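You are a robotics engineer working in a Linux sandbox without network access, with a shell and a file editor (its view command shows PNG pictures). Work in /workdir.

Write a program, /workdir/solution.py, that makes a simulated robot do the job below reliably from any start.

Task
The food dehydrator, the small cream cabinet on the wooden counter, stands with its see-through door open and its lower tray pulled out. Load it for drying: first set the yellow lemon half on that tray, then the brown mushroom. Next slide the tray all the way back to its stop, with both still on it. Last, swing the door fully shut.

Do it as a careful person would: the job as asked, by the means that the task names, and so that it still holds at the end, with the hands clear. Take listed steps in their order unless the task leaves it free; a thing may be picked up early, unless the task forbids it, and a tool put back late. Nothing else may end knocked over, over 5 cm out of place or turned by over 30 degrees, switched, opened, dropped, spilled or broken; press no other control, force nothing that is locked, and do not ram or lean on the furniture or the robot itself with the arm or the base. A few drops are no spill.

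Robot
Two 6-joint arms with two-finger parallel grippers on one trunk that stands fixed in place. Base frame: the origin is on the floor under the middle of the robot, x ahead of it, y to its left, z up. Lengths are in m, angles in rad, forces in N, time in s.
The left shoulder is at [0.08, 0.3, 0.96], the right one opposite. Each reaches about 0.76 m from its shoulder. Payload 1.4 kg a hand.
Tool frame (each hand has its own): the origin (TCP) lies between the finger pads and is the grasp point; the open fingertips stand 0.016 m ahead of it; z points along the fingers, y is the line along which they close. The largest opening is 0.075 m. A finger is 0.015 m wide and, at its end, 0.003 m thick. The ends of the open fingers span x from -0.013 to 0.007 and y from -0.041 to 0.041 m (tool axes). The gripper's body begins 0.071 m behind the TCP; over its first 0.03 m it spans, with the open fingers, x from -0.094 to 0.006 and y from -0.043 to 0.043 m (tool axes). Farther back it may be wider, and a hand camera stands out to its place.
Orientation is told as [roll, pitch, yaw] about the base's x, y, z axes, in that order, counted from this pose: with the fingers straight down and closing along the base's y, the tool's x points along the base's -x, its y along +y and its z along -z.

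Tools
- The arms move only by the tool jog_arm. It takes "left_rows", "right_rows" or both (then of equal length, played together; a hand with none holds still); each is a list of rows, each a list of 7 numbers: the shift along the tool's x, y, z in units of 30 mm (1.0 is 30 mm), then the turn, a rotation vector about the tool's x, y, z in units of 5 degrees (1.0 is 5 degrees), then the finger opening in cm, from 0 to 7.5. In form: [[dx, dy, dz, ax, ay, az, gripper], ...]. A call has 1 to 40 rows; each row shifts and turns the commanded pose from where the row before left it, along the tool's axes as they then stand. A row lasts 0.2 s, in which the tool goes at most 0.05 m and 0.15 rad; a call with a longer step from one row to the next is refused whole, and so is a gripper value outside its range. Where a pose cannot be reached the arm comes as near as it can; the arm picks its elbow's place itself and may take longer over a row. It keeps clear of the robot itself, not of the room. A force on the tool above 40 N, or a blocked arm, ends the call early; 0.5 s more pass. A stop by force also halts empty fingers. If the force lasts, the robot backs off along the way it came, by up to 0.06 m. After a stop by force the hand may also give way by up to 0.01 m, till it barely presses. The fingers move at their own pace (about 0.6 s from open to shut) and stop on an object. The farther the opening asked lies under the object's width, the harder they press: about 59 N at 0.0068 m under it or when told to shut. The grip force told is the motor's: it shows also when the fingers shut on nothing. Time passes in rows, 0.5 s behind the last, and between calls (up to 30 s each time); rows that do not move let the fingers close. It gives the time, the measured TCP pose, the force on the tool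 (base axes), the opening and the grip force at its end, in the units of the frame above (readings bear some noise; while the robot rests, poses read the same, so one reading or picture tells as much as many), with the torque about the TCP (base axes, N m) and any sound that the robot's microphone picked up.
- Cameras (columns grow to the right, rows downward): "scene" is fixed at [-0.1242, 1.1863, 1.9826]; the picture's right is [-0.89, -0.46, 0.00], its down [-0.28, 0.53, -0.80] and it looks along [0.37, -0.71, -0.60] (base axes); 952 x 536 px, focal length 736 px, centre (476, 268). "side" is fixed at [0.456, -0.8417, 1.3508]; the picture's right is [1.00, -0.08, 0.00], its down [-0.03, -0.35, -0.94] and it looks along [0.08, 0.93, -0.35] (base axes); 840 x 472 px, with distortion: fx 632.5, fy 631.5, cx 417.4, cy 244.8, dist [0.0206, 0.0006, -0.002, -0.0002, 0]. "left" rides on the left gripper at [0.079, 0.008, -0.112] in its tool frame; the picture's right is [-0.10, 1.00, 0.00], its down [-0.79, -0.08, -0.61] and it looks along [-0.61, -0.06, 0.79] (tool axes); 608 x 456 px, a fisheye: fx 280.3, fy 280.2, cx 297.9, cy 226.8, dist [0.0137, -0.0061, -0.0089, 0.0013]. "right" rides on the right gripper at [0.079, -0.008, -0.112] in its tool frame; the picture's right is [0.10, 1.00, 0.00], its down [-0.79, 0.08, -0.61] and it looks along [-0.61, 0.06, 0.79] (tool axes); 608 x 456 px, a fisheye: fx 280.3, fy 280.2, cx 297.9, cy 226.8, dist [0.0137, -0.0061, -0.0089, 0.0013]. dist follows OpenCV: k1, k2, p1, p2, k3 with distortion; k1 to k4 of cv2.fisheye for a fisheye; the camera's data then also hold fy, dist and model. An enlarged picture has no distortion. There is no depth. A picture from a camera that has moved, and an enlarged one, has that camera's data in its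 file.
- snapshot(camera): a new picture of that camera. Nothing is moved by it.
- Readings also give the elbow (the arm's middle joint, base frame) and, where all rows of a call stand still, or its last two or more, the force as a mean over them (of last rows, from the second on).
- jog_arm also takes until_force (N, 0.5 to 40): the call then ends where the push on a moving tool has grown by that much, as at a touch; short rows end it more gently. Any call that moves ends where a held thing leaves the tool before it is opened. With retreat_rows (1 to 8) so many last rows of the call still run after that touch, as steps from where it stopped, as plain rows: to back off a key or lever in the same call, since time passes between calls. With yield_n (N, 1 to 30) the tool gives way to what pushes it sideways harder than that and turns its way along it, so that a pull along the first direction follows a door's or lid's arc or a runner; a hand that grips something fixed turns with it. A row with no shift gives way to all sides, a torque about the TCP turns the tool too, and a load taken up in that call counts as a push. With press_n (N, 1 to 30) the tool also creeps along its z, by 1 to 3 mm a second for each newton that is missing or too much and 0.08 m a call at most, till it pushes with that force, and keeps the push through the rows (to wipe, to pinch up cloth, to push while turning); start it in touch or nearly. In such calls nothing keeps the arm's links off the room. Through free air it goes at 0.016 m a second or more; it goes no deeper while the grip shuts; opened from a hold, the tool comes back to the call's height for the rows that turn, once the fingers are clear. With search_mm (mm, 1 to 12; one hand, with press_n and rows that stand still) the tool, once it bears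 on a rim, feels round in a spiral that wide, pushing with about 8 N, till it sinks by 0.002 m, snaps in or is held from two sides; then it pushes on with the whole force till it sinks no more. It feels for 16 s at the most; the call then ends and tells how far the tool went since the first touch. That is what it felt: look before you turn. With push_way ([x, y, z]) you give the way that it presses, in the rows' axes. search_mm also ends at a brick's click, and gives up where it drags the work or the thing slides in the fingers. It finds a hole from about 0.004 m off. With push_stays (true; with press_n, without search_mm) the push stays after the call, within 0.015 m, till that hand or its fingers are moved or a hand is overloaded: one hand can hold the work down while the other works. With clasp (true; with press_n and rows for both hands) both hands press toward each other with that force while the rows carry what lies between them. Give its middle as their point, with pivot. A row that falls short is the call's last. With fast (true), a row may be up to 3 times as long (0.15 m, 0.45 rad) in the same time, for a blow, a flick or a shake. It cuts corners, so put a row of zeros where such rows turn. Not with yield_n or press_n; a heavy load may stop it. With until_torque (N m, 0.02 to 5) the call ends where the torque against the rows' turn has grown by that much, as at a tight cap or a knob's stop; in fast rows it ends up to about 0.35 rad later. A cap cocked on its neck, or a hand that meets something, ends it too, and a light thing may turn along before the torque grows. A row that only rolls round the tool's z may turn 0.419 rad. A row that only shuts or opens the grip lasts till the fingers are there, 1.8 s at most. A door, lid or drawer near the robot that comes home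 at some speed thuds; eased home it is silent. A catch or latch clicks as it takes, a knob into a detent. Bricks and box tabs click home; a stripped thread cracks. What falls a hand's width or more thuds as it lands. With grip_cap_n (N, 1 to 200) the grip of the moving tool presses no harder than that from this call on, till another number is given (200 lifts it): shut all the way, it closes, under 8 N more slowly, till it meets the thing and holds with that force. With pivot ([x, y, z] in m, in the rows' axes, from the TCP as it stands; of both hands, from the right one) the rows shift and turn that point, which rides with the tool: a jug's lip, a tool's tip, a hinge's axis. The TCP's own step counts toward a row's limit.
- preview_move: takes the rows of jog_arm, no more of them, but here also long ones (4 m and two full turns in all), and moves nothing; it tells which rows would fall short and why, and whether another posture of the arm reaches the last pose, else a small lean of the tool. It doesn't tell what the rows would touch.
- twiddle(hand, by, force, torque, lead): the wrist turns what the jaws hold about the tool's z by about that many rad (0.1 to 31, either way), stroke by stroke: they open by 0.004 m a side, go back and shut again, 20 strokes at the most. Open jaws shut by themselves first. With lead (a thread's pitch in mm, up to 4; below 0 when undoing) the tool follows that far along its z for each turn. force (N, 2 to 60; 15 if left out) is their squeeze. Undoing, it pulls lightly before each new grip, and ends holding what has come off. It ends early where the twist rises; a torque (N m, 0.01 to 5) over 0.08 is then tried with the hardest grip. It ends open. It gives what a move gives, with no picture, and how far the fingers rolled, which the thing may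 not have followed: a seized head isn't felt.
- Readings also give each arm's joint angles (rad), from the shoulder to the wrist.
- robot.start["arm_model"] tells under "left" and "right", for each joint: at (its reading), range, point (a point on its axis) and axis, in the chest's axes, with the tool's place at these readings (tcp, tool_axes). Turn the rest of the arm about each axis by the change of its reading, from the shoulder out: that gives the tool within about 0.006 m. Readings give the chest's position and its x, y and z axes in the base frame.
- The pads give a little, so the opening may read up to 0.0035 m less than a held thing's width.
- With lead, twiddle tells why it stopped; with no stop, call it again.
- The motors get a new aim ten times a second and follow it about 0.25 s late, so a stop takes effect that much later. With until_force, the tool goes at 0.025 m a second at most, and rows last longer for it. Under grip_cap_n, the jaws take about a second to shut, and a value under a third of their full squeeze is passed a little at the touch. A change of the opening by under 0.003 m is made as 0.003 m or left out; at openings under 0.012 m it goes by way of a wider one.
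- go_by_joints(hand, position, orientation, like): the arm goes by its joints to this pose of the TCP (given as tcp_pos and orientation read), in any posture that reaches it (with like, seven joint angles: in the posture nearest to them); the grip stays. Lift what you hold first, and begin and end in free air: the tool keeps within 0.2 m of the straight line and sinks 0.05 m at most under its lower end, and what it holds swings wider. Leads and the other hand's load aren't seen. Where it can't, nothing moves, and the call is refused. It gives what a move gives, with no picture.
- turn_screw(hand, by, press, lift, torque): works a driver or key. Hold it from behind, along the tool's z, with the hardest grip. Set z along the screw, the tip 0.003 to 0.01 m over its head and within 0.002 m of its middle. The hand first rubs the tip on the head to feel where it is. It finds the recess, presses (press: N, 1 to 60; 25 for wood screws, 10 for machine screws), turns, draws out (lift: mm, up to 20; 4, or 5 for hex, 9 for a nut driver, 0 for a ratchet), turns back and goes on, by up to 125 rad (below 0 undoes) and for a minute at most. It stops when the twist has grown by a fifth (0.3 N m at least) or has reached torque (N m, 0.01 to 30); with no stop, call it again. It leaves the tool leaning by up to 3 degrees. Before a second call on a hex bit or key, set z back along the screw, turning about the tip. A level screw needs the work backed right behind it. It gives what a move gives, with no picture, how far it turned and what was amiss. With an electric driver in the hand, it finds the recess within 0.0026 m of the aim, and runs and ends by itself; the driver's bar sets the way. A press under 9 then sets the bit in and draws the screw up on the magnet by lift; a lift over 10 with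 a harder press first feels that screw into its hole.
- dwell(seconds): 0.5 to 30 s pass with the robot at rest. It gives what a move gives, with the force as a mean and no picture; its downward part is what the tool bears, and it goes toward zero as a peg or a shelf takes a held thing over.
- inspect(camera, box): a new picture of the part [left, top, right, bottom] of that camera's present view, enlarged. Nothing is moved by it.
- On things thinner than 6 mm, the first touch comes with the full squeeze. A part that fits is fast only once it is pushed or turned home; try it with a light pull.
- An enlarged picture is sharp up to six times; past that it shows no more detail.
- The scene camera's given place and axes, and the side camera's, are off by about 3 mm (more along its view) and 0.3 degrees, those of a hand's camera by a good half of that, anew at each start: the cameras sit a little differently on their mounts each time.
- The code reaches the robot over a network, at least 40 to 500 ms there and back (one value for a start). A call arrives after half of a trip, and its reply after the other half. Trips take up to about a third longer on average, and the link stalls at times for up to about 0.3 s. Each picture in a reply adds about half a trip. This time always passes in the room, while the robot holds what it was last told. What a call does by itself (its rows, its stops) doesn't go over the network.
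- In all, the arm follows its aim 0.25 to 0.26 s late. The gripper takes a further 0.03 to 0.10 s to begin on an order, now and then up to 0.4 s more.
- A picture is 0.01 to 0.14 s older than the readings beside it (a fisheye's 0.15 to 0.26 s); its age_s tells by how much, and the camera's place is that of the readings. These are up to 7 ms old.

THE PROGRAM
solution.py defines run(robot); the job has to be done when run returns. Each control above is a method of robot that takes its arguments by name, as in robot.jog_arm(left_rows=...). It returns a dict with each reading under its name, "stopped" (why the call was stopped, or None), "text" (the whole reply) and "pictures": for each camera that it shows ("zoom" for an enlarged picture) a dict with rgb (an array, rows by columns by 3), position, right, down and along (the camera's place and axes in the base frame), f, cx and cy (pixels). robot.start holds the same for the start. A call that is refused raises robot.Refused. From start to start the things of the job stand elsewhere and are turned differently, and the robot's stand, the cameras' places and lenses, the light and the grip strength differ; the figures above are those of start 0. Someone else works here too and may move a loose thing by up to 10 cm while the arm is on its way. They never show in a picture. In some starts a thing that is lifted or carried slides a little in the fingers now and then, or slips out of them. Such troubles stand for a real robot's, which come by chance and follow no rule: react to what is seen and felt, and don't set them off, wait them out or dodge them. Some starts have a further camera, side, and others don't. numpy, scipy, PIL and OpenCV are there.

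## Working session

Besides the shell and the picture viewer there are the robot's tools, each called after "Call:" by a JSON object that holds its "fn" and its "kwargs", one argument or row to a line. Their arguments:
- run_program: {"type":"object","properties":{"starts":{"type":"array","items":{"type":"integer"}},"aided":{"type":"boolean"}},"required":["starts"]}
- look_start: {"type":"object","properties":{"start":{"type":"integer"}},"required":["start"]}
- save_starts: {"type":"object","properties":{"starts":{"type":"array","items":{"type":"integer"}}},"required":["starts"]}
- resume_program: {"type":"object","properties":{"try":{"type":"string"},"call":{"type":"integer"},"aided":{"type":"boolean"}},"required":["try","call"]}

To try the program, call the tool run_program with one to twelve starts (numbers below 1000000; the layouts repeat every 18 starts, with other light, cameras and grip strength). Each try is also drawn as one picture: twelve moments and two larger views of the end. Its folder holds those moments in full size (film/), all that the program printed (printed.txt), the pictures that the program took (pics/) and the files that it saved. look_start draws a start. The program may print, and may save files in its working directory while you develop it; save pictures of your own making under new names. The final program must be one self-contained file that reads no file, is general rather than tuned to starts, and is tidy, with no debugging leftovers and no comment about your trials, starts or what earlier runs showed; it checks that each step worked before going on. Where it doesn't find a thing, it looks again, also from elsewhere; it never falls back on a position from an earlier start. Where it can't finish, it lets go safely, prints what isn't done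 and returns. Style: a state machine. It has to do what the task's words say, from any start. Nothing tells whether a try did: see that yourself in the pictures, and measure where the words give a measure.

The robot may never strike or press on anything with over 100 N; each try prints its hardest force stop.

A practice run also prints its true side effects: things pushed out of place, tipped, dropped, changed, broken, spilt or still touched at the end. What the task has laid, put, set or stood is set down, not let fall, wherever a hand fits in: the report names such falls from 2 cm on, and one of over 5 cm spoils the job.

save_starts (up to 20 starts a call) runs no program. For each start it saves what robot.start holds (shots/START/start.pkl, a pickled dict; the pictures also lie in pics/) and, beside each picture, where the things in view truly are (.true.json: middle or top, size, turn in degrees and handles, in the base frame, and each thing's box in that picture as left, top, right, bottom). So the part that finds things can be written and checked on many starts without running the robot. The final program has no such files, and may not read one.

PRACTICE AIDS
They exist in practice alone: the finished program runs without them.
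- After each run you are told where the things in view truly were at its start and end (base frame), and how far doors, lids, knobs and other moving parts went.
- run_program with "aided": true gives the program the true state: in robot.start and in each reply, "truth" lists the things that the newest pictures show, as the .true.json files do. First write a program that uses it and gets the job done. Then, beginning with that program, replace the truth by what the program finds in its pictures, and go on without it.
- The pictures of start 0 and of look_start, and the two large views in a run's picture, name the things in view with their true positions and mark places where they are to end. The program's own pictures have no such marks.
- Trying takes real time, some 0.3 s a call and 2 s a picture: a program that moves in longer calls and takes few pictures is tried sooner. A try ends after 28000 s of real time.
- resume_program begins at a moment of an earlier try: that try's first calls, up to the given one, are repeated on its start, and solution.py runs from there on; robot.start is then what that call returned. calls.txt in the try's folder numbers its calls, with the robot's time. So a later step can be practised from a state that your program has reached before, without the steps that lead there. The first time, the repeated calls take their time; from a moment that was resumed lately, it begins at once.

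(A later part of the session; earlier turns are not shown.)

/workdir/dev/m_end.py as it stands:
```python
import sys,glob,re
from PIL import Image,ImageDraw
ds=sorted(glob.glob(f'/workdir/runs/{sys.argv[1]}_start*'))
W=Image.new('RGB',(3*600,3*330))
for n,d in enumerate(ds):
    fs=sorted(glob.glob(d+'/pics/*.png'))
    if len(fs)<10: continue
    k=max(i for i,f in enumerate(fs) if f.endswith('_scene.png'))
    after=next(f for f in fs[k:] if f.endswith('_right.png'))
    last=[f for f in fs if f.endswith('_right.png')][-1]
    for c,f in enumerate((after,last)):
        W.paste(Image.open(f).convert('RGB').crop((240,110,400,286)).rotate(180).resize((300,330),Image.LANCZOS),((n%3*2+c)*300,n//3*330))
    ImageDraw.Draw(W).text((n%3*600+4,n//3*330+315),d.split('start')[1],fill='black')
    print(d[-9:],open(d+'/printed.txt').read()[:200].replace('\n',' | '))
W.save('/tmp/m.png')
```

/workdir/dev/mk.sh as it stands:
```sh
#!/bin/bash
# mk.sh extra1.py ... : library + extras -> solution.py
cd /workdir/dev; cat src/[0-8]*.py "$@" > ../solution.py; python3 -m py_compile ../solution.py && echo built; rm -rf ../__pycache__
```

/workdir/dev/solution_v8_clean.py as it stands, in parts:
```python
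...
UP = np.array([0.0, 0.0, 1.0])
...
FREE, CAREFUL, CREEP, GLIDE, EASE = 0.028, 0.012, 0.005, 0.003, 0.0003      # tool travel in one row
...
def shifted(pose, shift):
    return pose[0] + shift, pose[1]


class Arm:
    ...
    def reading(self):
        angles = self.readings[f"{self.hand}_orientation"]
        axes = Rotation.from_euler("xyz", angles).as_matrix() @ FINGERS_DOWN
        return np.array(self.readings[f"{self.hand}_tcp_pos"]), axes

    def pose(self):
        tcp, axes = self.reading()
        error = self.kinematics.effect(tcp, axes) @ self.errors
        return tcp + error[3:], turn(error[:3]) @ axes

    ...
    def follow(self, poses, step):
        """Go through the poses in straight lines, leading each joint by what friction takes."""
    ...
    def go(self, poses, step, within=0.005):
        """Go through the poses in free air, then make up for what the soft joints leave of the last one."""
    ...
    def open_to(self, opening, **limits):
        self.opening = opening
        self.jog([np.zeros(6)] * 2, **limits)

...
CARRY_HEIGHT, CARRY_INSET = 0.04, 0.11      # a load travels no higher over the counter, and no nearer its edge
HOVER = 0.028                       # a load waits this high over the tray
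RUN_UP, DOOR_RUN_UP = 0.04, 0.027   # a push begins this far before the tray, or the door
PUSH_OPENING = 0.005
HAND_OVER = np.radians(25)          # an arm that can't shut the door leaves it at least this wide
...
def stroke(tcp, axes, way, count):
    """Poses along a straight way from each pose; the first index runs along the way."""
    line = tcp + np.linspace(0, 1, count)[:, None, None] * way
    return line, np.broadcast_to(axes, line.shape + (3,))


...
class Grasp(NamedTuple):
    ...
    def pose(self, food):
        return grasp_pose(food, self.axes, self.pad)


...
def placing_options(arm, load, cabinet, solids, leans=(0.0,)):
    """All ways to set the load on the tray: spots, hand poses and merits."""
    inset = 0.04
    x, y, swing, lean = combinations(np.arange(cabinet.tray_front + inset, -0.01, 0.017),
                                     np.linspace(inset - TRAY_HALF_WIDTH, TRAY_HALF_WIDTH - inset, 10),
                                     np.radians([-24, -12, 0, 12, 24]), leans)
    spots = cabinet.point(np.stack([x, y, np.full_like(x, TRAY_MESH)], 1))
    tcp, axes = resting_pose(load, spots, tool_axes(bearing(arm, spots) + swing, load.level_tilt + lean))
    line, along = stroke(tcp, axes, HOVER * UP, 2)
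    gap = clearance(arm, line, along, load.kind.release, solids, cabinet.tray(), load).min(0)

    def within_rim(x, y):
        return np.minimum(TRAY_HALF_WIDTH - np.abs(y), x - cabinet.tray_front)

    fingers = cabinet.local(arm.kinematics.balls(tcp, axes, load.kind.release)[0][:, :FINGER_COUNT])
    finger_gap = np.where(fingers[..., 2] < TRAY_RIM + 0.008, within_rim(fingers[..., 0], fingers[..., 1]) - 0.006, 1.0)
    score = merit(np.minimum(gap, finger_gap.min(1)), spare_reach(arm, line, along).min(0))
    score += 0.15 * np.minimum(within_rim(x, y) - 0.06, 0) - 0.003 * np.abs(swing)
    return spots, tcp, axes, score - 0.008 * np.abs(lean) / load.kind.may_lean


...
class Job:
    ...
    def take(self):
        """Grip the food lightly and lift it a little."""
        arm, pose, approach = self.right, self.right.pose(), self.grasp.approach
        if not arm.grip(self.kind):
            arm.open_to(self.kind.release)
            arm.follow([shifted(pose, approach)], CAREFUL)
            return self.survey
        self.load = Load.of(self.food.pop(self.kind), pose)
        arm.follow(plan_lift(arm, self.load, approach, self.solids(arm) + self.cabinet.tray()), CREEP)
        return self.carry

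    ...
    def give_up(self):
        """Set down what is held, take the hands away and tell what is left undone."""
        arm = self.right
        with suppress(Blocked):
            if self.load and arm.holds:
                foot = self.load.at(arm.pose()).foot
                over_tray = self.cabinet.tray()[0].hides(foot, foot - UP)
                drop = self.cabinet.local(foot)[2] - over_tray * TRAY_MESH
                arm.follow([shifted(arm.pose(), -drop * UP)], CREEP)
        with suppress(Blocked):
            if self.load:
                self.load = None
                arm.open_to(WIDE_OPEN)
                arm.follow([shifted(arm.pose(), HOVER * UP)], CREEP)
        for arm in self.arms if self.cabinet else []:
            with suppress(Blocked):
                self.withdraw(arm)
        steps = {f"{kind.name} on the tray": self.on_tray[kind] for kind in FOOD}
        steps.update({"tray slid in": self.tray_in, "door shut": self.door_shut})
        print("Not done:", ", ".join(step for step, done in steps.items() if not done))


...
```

```bash
cd /workdir/dev; python3 - <<'E'
import glob
def rep(old,new):
    hits=[f for f in glob.glob('src/*.py') if old in open(f).read()]
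    assert len(hits)==1,(old,hits)
    s=open(hits[0]).read(); assert s.count(old)==1,old
    open(hits[0],'w').write(s.replace(old,new))
rep('''HOVER = 0.028                       # a load waits this high over the tray
''','''HOVER = 0.028                       # a load waits this high over the tray
RISE = 0.04                         # the open hand rises this far to be clear of what it has set down
''')
rep("line, along = stroke(tcp, axes, HOVER * UP, 2)","line, along = stroke(tcp, axes, RISE * UP, 2)")
rep('''        arm.open_to(self.kind.release)
        arm.follow([shifted(pose, HOVER * UP)], CREEP)
        return self.survey
''','''        arm.open_to(self.kind.release)
        arm.aim = arm.reading()
        arm.go([shifted(arm.pose(), RISE * UP)], CREEP, 0.008)
        return self.survey
''')
rep("arm.follow([shifted(arm.pose(), HOVER * UP)], CREEP)","arm.follow([shifted(arm.pose(), RISE * UP)], CREEP)")
E
./mk.sh; diff ../solution.py solution_v8_clean.py; cp ../solution.py solution_v9_clean.py; cp -r src src_v9
```

```text
built
1101d1100
< RISE = 0.04                         # the open hand rises this far to be clear of what it has set down
1290c1289
<     line, along = stroke(tcp, axes, RISE * UP, 2)
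---
>     line, along = stroke(tcp, axes, HOVER * UP, 2)
1644,1645c1643
<         arm.aim = arm.reading()
<         arm.go([shifted(arm.pose(), RISE * UP)], CREEP, 0.008)
---
>         arm.follow([shifted(pose, HOVER * UP)], CREEP)
1732c1730
<                 arm.follow([shifted(arm.pose(), RISE * UP)], CREEP)
---
>                 arm.follow([shifted(arm.pose(), HOVER * UP)], CREEP)
```

Call:
{"fn": "run_program", "kwargs": {
  "starts": [5062,5063,5064,5065,5066,5067,5068,5069,5070]
}}

```text
start 5062: the program ran to its end; ended at 242 s after 117 calls; force stops 0; side effects: none; picture: runs/078_start5062/film.png
truly, at the start (base frame, m): lemon half middle [0.58, -0.27, 0.915], turned -115.0 degrees; lower dehydrator tray mesh top [0.69, 0.03, 0.943], turned -90.0 degrees; mushroom middle [0.684, -0.286, 0.922], turned -48.0 degrees; lower dehydrator tray middle [0.687, 0.03, 0.943], slid to 0.16 (shut 0.0, open 0.17); dehydrator door middle [0.576, 0.211, 1.0], turned to 108.0 degrees (shut 0.0, open 110.0); tumble dryer start button middle [0.501, 0.415, 0.76], slid to -0.0 (shut 0.0, open 0.002); empty ginger ale can middle [0.6, -0.47, 0.944], turned -90.0 degrees; tumble dryer power button middle [0.501, 0.52, 0.76], slid to -0.0 (shut 0.0, open 0.002); empty lemonade can middle [0.61, -0.555, 0.944], turned -90.0 degrees; tumble dryer program dial middle [0.493, 0.675, 0.776], turned to 0.0 degrees (shut 0.0, open 315.0)
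truly, at the end (base frame, m): lemon half middle [0.785, 0.06, 0.959], turned -85.0 degrees; lower dehydrator tray middle [0.847, 0.03, 0.943], slid to 0.0 (shut 0.0, open 0.17); dehydrator door middle [0.714, 0.025, 1.0], turned to 0.0 degrees (shut 0.0, open 110.0); dehydrator dial middle [0.709, -0.06, 1.13], turned to 0.0 degrees (shut 0.0, open 180.0); tumble dryer start button middle [0.501, 0.415, 0.76], slid to -0.0 (shut 0.0, open 0.002); empty ginger ale can middle [0.6, -0.47, 0.944], turned -90.0 degrees; upper dehydrator tray middle [0.847, 0.03, 1.018], slid to 0.0 (shut 0.0, open 0.17); tumble dryer power button middle [0.501, 0.52, 0.76], slid to -0.0 (shut 0.0, open 0.002); food dehydrator middle [0.85, 0.03, 1.03], turned -90.0 degrees
truly, parts that move: lower dehydrator tray slides from 0 (shut) to 170 (open) mm: 160 at the start, -0 to 160 on the way, 0 at the end; dehydrator door turns from 0 (shut) to 110 (open) degrees: 108 at the start, 0 to 108 on the way, 0 at the end; tumble dryer start button slides from 0 (shut) to 2 (open) mm: -0 at the start, -0 to -0 on the way, -0 at the end; tumble dryer power button slides from 0 (shut) to 2 (open) mm: -0 at the start, -0 to -0 on the way, -0 at the end; tumble dryer program dial turns from 0 (shut) to 315 (open) degrees: 0 at the start, 0 to 0 on the way, 0 at the end; dehydrator dial turns from 0 (shut) to 180 (open) degrees: 0 at the start, 0 to 0 on the way, 0 at the end; upper dehydrator tray slides from 0 (shut) to 170 (open) mm: 0 at the start, 0 to 0 on the way, 0 at the end; clothes peg jaw turns from 0 (shut) to 14 (open) degrees: -0 at the start, -0 to -0 on the way, -0 at the end

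start 5063: the program ran to its end; ended at 314 s after 129 calls; force stops 0; side effects: none; picture: runs/078_start5063/film.png
truly, at the start (base frame, m): lemon half middle [0.616, -0.079, 0.915], turned 55.0 degrees; lower dehydrator tray mesh top [0.69, 0.13, 0.943], turned -90.0 degrees; mushroom middle [0.568, -0.248, 0.922], turned 50.0 degrees; lower dehydrator tray middle [0.687, 0.13, 0.943], slid to 0.16 (shut 0.0, open 0.17); dehydrator door middle [0.576, 0.311, 1.0], turned to 108.0 degrees (shut 0.0, open 110.0); empty ginger ale can middle [0.6, -0.335, 0.944], turned -90.0 degrees; empty lemonade can middle [0.61, -0.42, 0.944], turned -90.0 degrees; tumble dryer start button middle [0.501, 0.515, 0.76], slid to -0.0 (shut 0.0, open 0.002); rechargeable battery middle [0.68, -0.55, 0.907], turned -90.0 degrees; tumble dryer power button middle [0.501, 0.62, 0.76], slid to -0.0 (shut 0.0, open 0.002); rechargeable battery middle [0.692, -0.59, 0.907], turned -81.0 degrees; rechargeable battery middle [0.68, -0.63, 0.907], turned -72.0 degrees
truly, at the end (base frame, m): lower dehydrator tray middle [0.847, 0.13, 0.943], slid to 0.0 (shut 0.0, open 0.17); dehydrator door middle [0.715, 0.125, 1.0], turned to 0.0 degrees (shut 0.0, open 110.0); dehydrator dial middle [0.709, 0.04, 1.13], turned to 0.0 degrees (shut 0.0, open 180.0); tumble dryer start button middle [0.501, 0.515, 0.76], slid to -0.0 (shut 0.0, open 0.002); empty ginger ale can middle [0.6, -0.335, 0.944], turned -90.0 degrees; upper dehydrator tray middle [0.847, 0.13, 1.018], slid to 0.0 (shut 0.0, open 0.17); tumble dryer power button middle [0.501, 0.62, 0.76], slid to -0.0 (shut 0.0, open 0.002); food dehydrator middle [0.85, 0.13, 1.03], turned -90.0 degrees
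truly, parts that move: lower dehydrator tray slides from 0 (shut) to 170 (open) mm: 160 at the start, -0 to 160 on the way, 0 at the end; dehydrator door turns from 0 (shut) to 110 (open) degrees: 108 at the start, 0 to 108 on the way, 0 at the end; tumble dryer start button slides from 0 (shut) to 2 (open) mm: -0 at the start, -0 to -0 on the way, -0 at the end; tumble dryer power button slides from 0 (shut) to 2 (open) mm: -0 at the start, -0 to -0 on the way, -0 at the end; dehydrator dial turns from 0 (shut) to 180 (open) degrees: 0 at the start, 0 to 0 on the way, 0 at the end; upper dehydrator tray slides from 0 (shut) to 170 (open) mm: 0 at the start, 0 to 0 on the way, 0 at the end; charger switch turns from -7 (shut) to 7 (open) degrees: -7 at the start, -7 to -7 on the way, -7 at the end; left charger contact slides from 0 (shut) to 7 (open) mm: -0 at the start, -0 to -0 on the way, -0 at the end

start 5064: the program ran to its end; ended at 285 s after 127 calls; force stops 0; side effects: none; picture: runs/078_start5064/film.png
truly, at the start (base frame, m): lemon half middle [0.535, -0.222, 0.915], turned 136.0 degrees; lower dehydrator tray mesh top [0.64, 0.03, 0.943], turned -90.0 degrees; mushroom middle [0.597, -0.33, 0.922], turned 122.0 degrees; lower dehydrator tray middle [0.637, 0.03, 0.943], slid to 0.16 (shut 0.0, open 0.17); dehydrator door middle [0.526, 0.211, 1.0], turned to 108.0 degrees (shut 0.0, open 110.0); tumble dryer start button middle [0.451, 0.415, 0.76], slid to -0.0 (shut 0.0, open 0.002); empty ginger ale can middle [0.55, -0.477, 0.944], turned -90.0 degrees; tumble dryer power button middle [0.451, 0.52, 0.76], slid to -0.0 (shut 0.0, open 0.002); empty lemonade can middle [0.56, -0.562, 0.944], turned -90.0 degrees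; tumble dryer program dial middle [0.443, 0.675, 0.776], turned to 0.0 degrees (shut 0.0, open 315.0); upper dehydrator tray middle [0.797, 0.03, 1.018], slid to 0.0 (shut 0.0, open 0.17); dehydrator dial middle [0.659, -0.06, 1.13], turned to 0.0 degrees (shut 0.0, open 180.0)
truly, at the end (base frame, m): lower dehydrator tray middle [0.797, 0.03, 0.943], slid to 0.0 (shut 0.0, open 0.17); dehydrator door middle [0.665, 0.025, 1.0], turned to 0.0 degrees (shut 0.0, open 110.0); dehydrator dial middle [0.659, -0.06, 1.13], turned to 0.0 degrees (shut 0.0, open 180.0); tumble dryer start button middle [0.451, 0.415, 0.76], slid to -0.0 (shut 0.0, open 0.002); empty ginger ale can middle [0.55, -0.477, 0.944], turned -90.0 degrees; upper dehydrator tray middle [0.797, 0.03, 1.018], slid to 0.0 (shut 0.0, open 0.17); tumble dryer power button middle [0.451, 0.52, 0.76], slid to -0.0 (shut 0.0, open 0.002); food dehydrator middle [0.8, 0.03, 1.03], turned -90.0 degrees
truly, parts that move: lower dehydrator tray slides from 0 (shut) to 170 (open) mm: 160 at the start, -0 to 160 on the way, 0 at the end; dehydrator door turns from 0 (shut) to 110 (open) degrees: 108 at the start, 0 to 108 on the way, 0 at the end; tumble dryer start button slides from 0 (shut) to 2 (open) mm: -0 at the start, -0 to -0 on the way, -0 at the end; tumble dryer power button slides from 0 (shut) to 2 (open) mm: -0 at the start, -0 to -0 on the way, -0 at the end; tumble dryer program dial turns from 0 (shut) to 315 (open) degrees: 0 at the start, 0 to 0 on the way, 0 at the end; upper dehydrator tray slides from 0 (shut) to 170 (open) mm: 0 at the start, 0 to 0 on the way, 0 at the end; dehydrator dial turns from 0 (shut) to 180 (open) degrees: 0 at the start, 0 to 0 on the way, 0 at the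 end; charger switch turns from -7 (shut) to 7 (open) degrees: -7 at the start, -7 to -7 on the way, -7 at the end

start 5065: the program ran to its end; ended at 253 s after 113 calls; force stops 0; side effects: none; picture: runs/078_start5065/film.png
truly, at the start (base frame, m): lemon half middle [0.628, -0.33, 0.915], turned 144.0 degrees; lower dehydrator tray mesh top [0.69, -0.07, 0.943], turned -90.0 degrees; mushroom middle [0.531, -0.491, 0.922], turned 59.0 degrees; lower dehydrator tray middle [0.687, -0.07, 0.943], slid to 0.16 (shut 0.0, open 0.17); dehydrator door middle [0.576, 0.111, 1.0], turned to 108.0 degrees (shut 0.0, open 110.0); tumble dryer start button middle [0.501, 0.315, 0.76], slid to -0.0 (shut 0.0, open 0.002); tumble dryer power button middle [0.501, 0.42, 0.76], slid to -0.0 (shut 0.0, open 0.002); tumble dryer program dial middle [0.493, 0.575, 0.776], turned to 0.0 degrees (shut 0.0, open 315.0); empty ginger ale can middle [0.6, -0.6, 0.944], turned -90.0 degrees; dehydrator dial middle [0.709, -0.16, 1.13], turned to 0.0 degrees (shut 0.0, open 180.0); empty lemonade can middle [0.61, -0.685, 0.944], turned -90.0 degrees
truly, at the end (base frame, m): lower dehydrator tray middle [0.847, -0.07, 0.943], slid to 0.0 (shut 0.0, open 0.17); dehydrator door middle [0.715, -0.075, 1.0], turned to 0.0 degrees (shut 0.0, open 110.0); dehydrator dial middle [0.709, -0.16, 1.13], turned to 0.0 degrees (shut 0.0, open 180.0); tumble dryer start button middle [0.501, 0.315, 0.76], slid to -0.0 (shut 0.0, open 0.002); upper dehydrator tray middle [0.847, -0.07, 1.018], slid to 0.0 (shut 0.0, open 0.17); tumble dryer power button middle [0.501, 0.42, 0.76], slid to -0.0 (shut 0.0, open 0.002); food dehydrator middle [0.85, -0.07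, 1.03], turned -90.0 degrees; empty ginger ale can middle [0.6, -0.6, 0.944], turned -90.0 degrees
truly, parts that move: lower dehydrator tray slides from 0 (shut) to 170 (open) mm: 160 at the start, -0 to 160 on the way, 0 at the end; dehydrator door turns from 0 (shut) to 110 (open) degrees: 108 at the start, 0 to 108 on the way, 0 at the end; tumble dryer start button slides from 0 (shut) to 2 (open) mm: -0 at the start, -0 to -0 on the way, -0 at the end; tumble dryer power button slides from 0 (shut) to 2 (open) mm: -0 at the start, -0 to -0 on the way, -0 at the end; tumble dryer program dial turns from 0 (shut) to 315 (open) degrees: 0 at the start, 0 to 0 on the way, 0 at the end; dehydrator dial turns from 0 (shut) to 180 (open) degrees: 0 at the start, 0 to 0 on the way, 0 at the end; upper dehydrator tray slides from 0 (shut) to 170 (open) mm: 0 at the start, 0 to 0 on the way, 0 at the end; clothes peg jaw turns from 0 (shut) to 14 (open) degrees: -0 at the start, -0 to -0 on the way, -0 at the end

start 5066: the program ran to its end; ended at 289 s after 128 calls; force stops 0; side effects: none; picture: runs/078_start5066/film.png
truly, at the start (base frame, m): lemon half middle [0.58, -0.085, 0.915], turned -12.0 degrees; lower dehydrator tray mesh top [0.69, -0.02, 0.943], turned -90.0 degrees; mushroom middle [0.531, -0.296, 0.922], turned -106.0 degrees; lower dehydrator tray middle [0.687, -0.02, 0.943], slid to 0.16 (shut 0.0, open 0.17); dehydrator door middle [0.576, 0.161, 1.0], turned to 108.0 degrees (shut 0.0, open 110.0); tumble dryer start button middle [0.501, 0.365, 0.76], slid to -0.0 (shut 0.0, open 0.002); empty ginger ale can middle [0.545, -0.385, 0.944], turned -90.0 degrees; tumble dryer power button middle [0.501, 0.47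, 0.76], slid to -0.0 (shut 0.0, open 0.002); empty lemonade can middle [0.555, -0.47, 0.944], turned -90.0 degrees; tumble dryer program dial middle [0.493, 0.625, 0.776], turned to 0.0 degrees (shut 0.0, open 315.0); rechargeable battery middle [0.625, -0.6, 0.907], turned -90.0 degrees; rechargeable battery middle [0.637, -0.64, 0.907], turned -81.0 degrees; dehydrator dial middle [0.709, -0.11, 1.13], turned to 0.0 degrees (shut 0.0, open 180.0); rechargeable battery middle [0.625, -0.68, 0.907], turned -72.0 degrees
truly, at the end (base frame, m): lemon half middle [0.798, 0.012, 0.959], turned 9.0 degrees; lower dehydrator tray middle [0.847, -0.02, 0.943], slid to 0.0 (shut 0.0, open 0.17); dehydrator door middle [0.715, -0.025, 1.0], turned to 0.0 degrees (shut 0.0, open 110.0); empty ginger ale can middle [0.545, -0.385, 0.944], turned -90.0 degrees; dehydrator dial middle [0.709, -0.11, 1.13], turned to 0.0 degrees (shut 0.0, open 180.0); empty lemonade can middle [0.555, -0.47, 0.944], turned -90.0 degrees; tumble dryer start button middle [0.501, 0.365, 0.76], slid to -0.0 (shut 0.0, open 0.002); upper dehydrator tray middle [0.847, -0.02, 1.018], slid to 0.0 (shut 0.0, open 0.17); tumble dryer power button middle [0.501, 0.47, 0.76], slid to -0.0 (shut 0.0, open 0.002); food dehydrator middle [0.85, -0.02, 1.03], turned -90.0 degrees
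truly, parts that move: lower dehydrator tray slides from 0 (shut) to 170 (open) mm: 160 at the start, -0 to 160 on the way, 0 at the end; dehydrator door turns from 0 (shut) to 110 (open) degrees: 108 at the start, 0 to 108 on the way, 0 at the end; tumble dryer start button slides from 0 (shut) to 2 (open) mm: -0 at the start, -0 to -0 on the way, -0 at the end; tumble dryer power button slides from 0 (shut) to 2 (open) mm: -0 at the start, -0 to -0 on the way, -0 at the end; tumble dryer program dial turns from 0 (shut) to 315 (open) degrees: 0 at the start, 0 to 0 on the way, 0 at the end; dehydrator dial turns from 0 (shut) to 180 (open) degrees: 0 at the start, 0 to 0 on the way, 0 at the end; upper dehydrator tray slides from 0 (shut) to 170 (open) mm: 0 at the start, 0 to 0 on the way, 0 at the end; clothes peg jaw turns from 0 (shut) to 14 (open) degrees: -0 at the start, -0 to -0 on the way, -0 at the end

start 5067: the program ran to its end; ended at 312 s after 145 calls; force stops 0; side effects: none; picture: runs/078_start5067/film.png
truly, at the start (base frame, m): lemon half middle [0.624, -0.323, 0.915], turned 114.0 degrees; lower dehydrator tray mesh top [0.64, 0.08, 0.943], turned -90.0 degrees; mushroom middle [0.478, -0.344, 0.922], turned 34.0 degrees; lower dehydrator tray middle [0.637, 0.08, 0.943], slid to 0.16 (shut 0.0, open 0.17); dehydrator door middle [0.526, 0.261, 1.0], turned to 108.0 degrees (shut 0.0, open 110.0); empty ginger ale can middle [0.55, -0.428, 0.944], turned -90.0 degrees; tumble dryer start button middle [0.451, 0.465, 0.76], slid to -0.0 (shut 0.0, open 0.002); empty lemonade can middle [0.56, -0.513, 0.944], turned -90.0 degrees; tumble dryer power button middle [0.451, 0.57, 0.76], slid to -0.0 (shut 0.0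, open 0.002)
truly, at the end (base frame, m): lower dehydrator tray middle [0.797, 0.08, 0.943], slid to 0.0 (shut 0.0, open 0.17); dehydrator door middle [0.665, 0.075, 1.0], turned to 0.0 degrees (shut 0.0, open 110.0); dehydrator dial middle [0.659, -0.01, 1.13], turned to 0.0 degrees (shut 0.0, open 180.0); tumble dryer start button middle [0.451, 0.465, 0.76], slid to -0.0 (shut 0.0, open 0.002); upper dehydrator tray middle [0.797, 0.08, 1.018], slid to 0.0 (shut 0.0, open 0.17); empty ginger ale can middle [0.55, -0.428, 0.944], turned -90.0 degrees; tumble dryer power button middle [0.451, 0.57, 0.76], slid to -0.0 (shut 0.0, open 0.002); food dehydrator middle [0.8, 0.08, 1.03], turned -90.0 degrees
truly, parts that move: lower dehydrator tray slides from 0 (shut) to 170 (open) mm: 160 at the start, -0 to 160 on the way, 0 at the end; dehydrator door turns from 0 (shut) to 110 (open) degrees: 108 at the start, 0 to 108 on the way, 0 at the end; tumble dryer start button slides from 0 (shut) to 2 (open) mm: -0 at the start, -0 to -0 on the way, -0 at the end; tumble dryer power button slides from 0 (shut) to 2 (open) mm: -0 at the start, -0 to -0 on the way, -0 at the end; dehydrator dial turns from 0 (shut) to 180 (open) degrees: 0 at the start, 0 to 0 on the way, 0 at the end; charger switch turns from -7 (shut) to 7 (open) degrees: -7 at the start, -7 to -7 on the way, -7 at the end; left charger contact slides from 0 (shut) to 7 (open) mm: -0 at the start, -0 to -0 on the way, -0 at the end; right charger contact slides from 0 (shut) to 7 (open) mm: -0 at the start, -0 to -0 on the way, -0 at the end

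start 5068: the program ran to its end; ended at 253 s after 108 calls; force stops 0; side effects: none; picture: runs/078_start5068/film.png
truly, at the start (base frame, m): lemon half middle [0.527, -0.264, 0.915], turned -121.0 degrees; lower dehydrator tray mesh top [0.64, 0.03, 0.943], turned -90.0 degrees; mushroom middle [0.629, -0.352, 0.922], turned 41.0 degrees; lower dehydrator tray middle [0.637, 0.03, 0.943], slid to 0.16 (shut 0.0, open 0.17); dehydrator door middle [0.526, 0.211, 1.0], turned to 108.0 degrees (shut 0.0, open 110.0); tumble dryer start button middle [0.451, 0.415, 0.76], slid to -0.0 (shut 0.0, open 0.002); empty ginger ale can middle [0.55, -0.454, 0.944], turned -90.0 degrees; tumble dryer power button middle [0.451, 0.52, 0.76], slid to -0.0 (shut 0.0, open 0.002); empty lemonade can middle [0.56, -0.539, 0.944], turned -90.0 degrees; tumble dryer program dial middle [0.443, 0.675, 0.776], turned to 0.0 degrees (shut 0.0, open 315.0); upper dehydrator tray middle [0.797, 0.03, 1.018], slid to 0.0 (shut 0.0, open 0.17); dehydrator dial middle [0.659, -0.06, 1.13], turned to 0.0 degrees (shut 0.0, open 180.0); rechargeable battery middle [0.63, -0.669, 0.907], turned -90.0 degrees; food dehydrator middle [0.8, 0.03, 1.03], turned -90.0 degrees
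truly, at the end (base frame, m): lower dehydrator tray middle [0.797, 0.03, 0.943], slid to 0.0 (shut 0.0, open 0.17); dehydrator door middle [0.664, 0.025, 1.0], turned to 0.0 degrees (shut 0.0, open 110.0); dehydrator dial middle [0.659, -0.06, 1.13], turned to 0.0 degrees (shut 0.0, open 180.0); tumble dryer start button middle [0.451, 0.415, 0.76], slid to -0.0 (shut 0.0, open 0.002); empty ginger ale can middle [0.55, -0.454, 0.944], turned -90.0 degrees; upper dehydrator tray middle [0.797, 0.03, 1.018], slid to 0.0 (shut 0.0, open 0.17); tumble dryer power button middle [0.451, 0.52, 0.76], slid to -0.0 (shut 0.0, open 0.002); food dehydrator middle [0.8, 0.03, 1.03], turned -90.0 degrees
truly, parts that move: lower dehydrator tray slides from 0 (shut) to 170 (open) mm: 160 at the start, -0 to 160 on the way, 0 at the end; dehydrator door turns from 0 (shut) to 110 (open) degrees: 108 at the start, 0 to 108 on the way, 0 at the end; tumble dryer start button slides from 0 (shut) to 2 (open) mm: -0 at the start, -0 to -0 on the way, -0 at the end; tumble dryer power button slides from 0 (shut) to 2 (open) mm: -0 at the start, -0 to -0 on the way, -0 at the end; tumble dryer program dial turns from 0 (shut) to 315 (open) degrees: 0 at the start, 0 to 0 on the way, 0 at the end; upper dehydrator tray slides from 0 (shut) to 170 (open) mm: 0 at the start, 0 to 0 on the way, 0 at the end; dehydrator dial turns from 0 (shut) to 180 (open) degrees: 0 at the start, 0 to 0 on the way, 0 at the end; clothes peg jaw turns from 0 (shut) to 14 (open) degrees: -0 at the start, -0 to -0 on the way, -0 at the end

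start 5069: the program ran to its end; ended at 395 s after 174 calls; force stops 0; side effects: none; picture: runs/078_start5069/film.png
truly, at the start (base frame, m): lemon half middle [0.5, -0.08, 0.915], turned 65.0 degrees; lower dehydrator tray mesh top [0.64, -0.02, 0.943], turned -90.0 degrees; mushroom middle [0.587, -0.176, 0.922], turned 76.0 degrees; lower dehydrator tray middle [0.637, -0.02, 0.943], slid to 0.16 (shut 0.0, open 0.17); dehydrator door middle [0.526, 0.161, 1.0], turned to 108.0 degrees (shut 0.0, open 110.0); tumble dryer start button middle [0.451, 0.365, 0.76], slid to -0.0 (shut 0.0, open 0.002); empty ginger ale can middle [0.55, -0.279, 0.944], turned -90.0 degrees; empty lemonade can middle [0.56, -0.364, 0.944], turned -90.0 degrees; tumble dryer power button middle [0.451, 0.47, 0.76], slid to -0.0 (shut 0.0, open 0.002); rechargeable battery middle [0.63, -0.494, 0.907], turned -90.0 degrees; rechargeable battery middle [0.642, -0.534, 0.907], turned -81.0 degrees; tumble dryer program dial middle [0.443, 0.625, 0.776], turned to 0.0 degrees (shut 0.0, open 315.0); rechargeable battery middle [0.63, -0.574, 0.907], turned -72.0 degrees; rechargeable battery middle [0.642, -0.614, 0.907], turned -63.0 degrees; dehydrator dial middle [0.659, -0.11, 1.13], turned to 0.0 degrees (shut 0.0, open 180.0); empty tonic can middle [0.54, -0.694, 0.944], turned 0.0 degrees
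truly, at the end (base frame, m): lower dehydrator tray middle [0.797, -0.02, 0.943], slid to 0.0 (shut 0.0, open 0.17); dehydrator door middle [0.665, -0.025, 1.0], turned to -0.0 degrees (shut 0.0, open 110.0); empty ginger ale can middle [0.55, -0.279, 0.944], turned -90.0 degrees; dehydrator dial middle [0.659, -0.11, 1.13], turned to 0.0 degrees (shut 0.0, open 180.0); empty lemonade can middle [0.56, -0.364, 0.944], turned -90.0 degrees; tumble dryer start button middle [0.451, 0.365, 0.76], slid to -0.0 (shut 0.0, open 0.002); upper dehydrator tray middle [0.797, -0.02, 1.018], slid to 0.0 (shut 0.0, open 0.17); tumble dryer power button middle [0.451, 0.47, 0.76], slid to -0.0 (shut 0.0, open 0.002); food dehydrator middle [0.8, -0.02, 1.03], turned -90.0 degrees
truly, parts that move: lower dehydrator tray slides from 0 (shut) to 170 (open) mm: 160 at the start, -0 to 160 on the way, 0 at the end; dehydrator door turns from 0 (shut) to 110 (open) degrees: 108 at the start, -0 to 108 on the way, -0 at the end; tumble dryer start button slides from 0 (shut) to 2 (open) mm: -0 at the start, -0 to -0 on the way, -0 at the end; tumble dryer power button slides from 0 (shut) to 2 (open) mm: -0 at the start, -0 to -0 on the way, -0 at the end; tumble dryer program dial turns from 0 (shut) to 315 (open) degrees: 0 at the start, 0 to 0 on the way, 0 at the end; dehydrator dial turns from 0 (shut) to 180 (open) degrees: 0 at the start, 0 to 0 on the way, 0 at the end; upper dehydrator tray slides from 0 (shut) to 170 (open) mm: 0 at the start, 0 to 0 on the way, 0 at the end; clothes peg jaw turns from 0 (shut) to 14 (open) degrees: -0 at the start, -0 to -0 on the way, -0 at the end
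the right arm: stopped in row 8 (right hand): the held thing left the tool; the commanded pose is now the measured one

start 5070: the program ran to its end; ended at 281 s after 143 calls; force stops 0; side effects: none; picture: runs/078_start5070/film.png
truly, at the start (base frame, m): lemon half middle [0.553, -0.293, 0.915], turned -136.0 degrees; lower dehydrator tray mesh top [0.69, 0.03, 0.943], turned -90.0 degrees; mushroom middle [0.683, -0.318, 0.922], turned 95.0 degrees; lower dehydrator tray middle [0.687, 0.03, 0.943], slid to 0.16 (shut 0.0, open 0.17); dehydrator door middle [0.576, 0.211, 1.0], turned to 108.0 degrees (shut 0.0, open 110.0); tumble dryer start button middle [0.501, 0.415, 0.76], slid to -0.0 (shut 0.0, open 0.002); empty ginger ale can middle [0.6, -0.49, 0.944], turned -90.0 degrees; tumble dryer power button middle [0.501, 0.52, 0.76], slid to -0.0 (shut 0.0, open 0.002); empty lemonade can middle [0.61, -0.575, 0.944], turned -90.0 degrees; tumble dryer program dial middle [0.493, 0.675, 0.776], turned to 0.0 degrees (shut 0.0, open 315.0)
truly, at the end (base frame, m): lower dehydrator tray middle [0.847, 0.03, 0.943], slid to 0.0 (shut 0.0, open 0.17); dehydrator door middle [0.715, 0.025, 1.0], turned to 0.0 degrees (shut 0.0, open 110.0); dehydrator dial middle [0.709, -0.06, 1.13], turned to 0.0 degrees (shut 0.0, open 180.0); tumble dryer start button middle [0.501, 0.415, 0.76], slid to -0.0 (shut 0.0, open 0.002); upper dehydrator tray middle [0.847, 0.03, 1.018], slid to 0.0 (shut 0.0, open 0.17); tumble dryer power button middle [0.501, 0.52, 0.76], slid to -0.0 (shut 0.0, open 0.002); food dehydrator middle [0.85, 0.03, 1.03], turned -90.0 degrees; empty ginger ale can middle [0.6, -0.49, 0.944], turned -90.0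 degrees
truly, parts that move: lower dehydrator tray slides from 0 (shut) to 170 (open) mm: 160 at the start, -0 to 160 on the way, 0 at the end; dehydrator door turns from 0 (shut) to 110 (open) degrees: 108 at the start, 0 to 108 on the way, 0 at the end; tumble dryer start button slides from 0 (shut) to 2 (open) mm: -0 at the start, -0 to -0 on the way, -0 at the end; tumble dryer power button slides from 0 (shut) to 2 (open) mm: -0 at the start, -0 to -0 on the way, -0 at the end; tumble dryer program dial turns from 0 (shut) to 315 (open) degrees: 0 at the start, 0 to 0 on the way, 0 at the end; dehydrator dial turns from 0 (shut) to 180 (open) degrees: 0 at the start, 0 to 0 on the way, 0 at the end; charger switch turns from -7 (shut) to 7 (open) degrees: -7 at the start, -7 to -7 on the way, -7 at the end; upper dehydrator tray slides from 0 (shut) to 170 (open) mm: 0 at the start, 0 to 0 on the way, 0 at the end
```

```bash
cd /workdir/dev; python3 m_end.py 078
```

```text
start5062 
start5063 
start5064 
start5065 
start5066 
start5067 
start5068 
start5069 the right arm: stopped in row 8 (right hand): the held thing left the tool; the commanded pose is now the measured one | 
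start5070 
```

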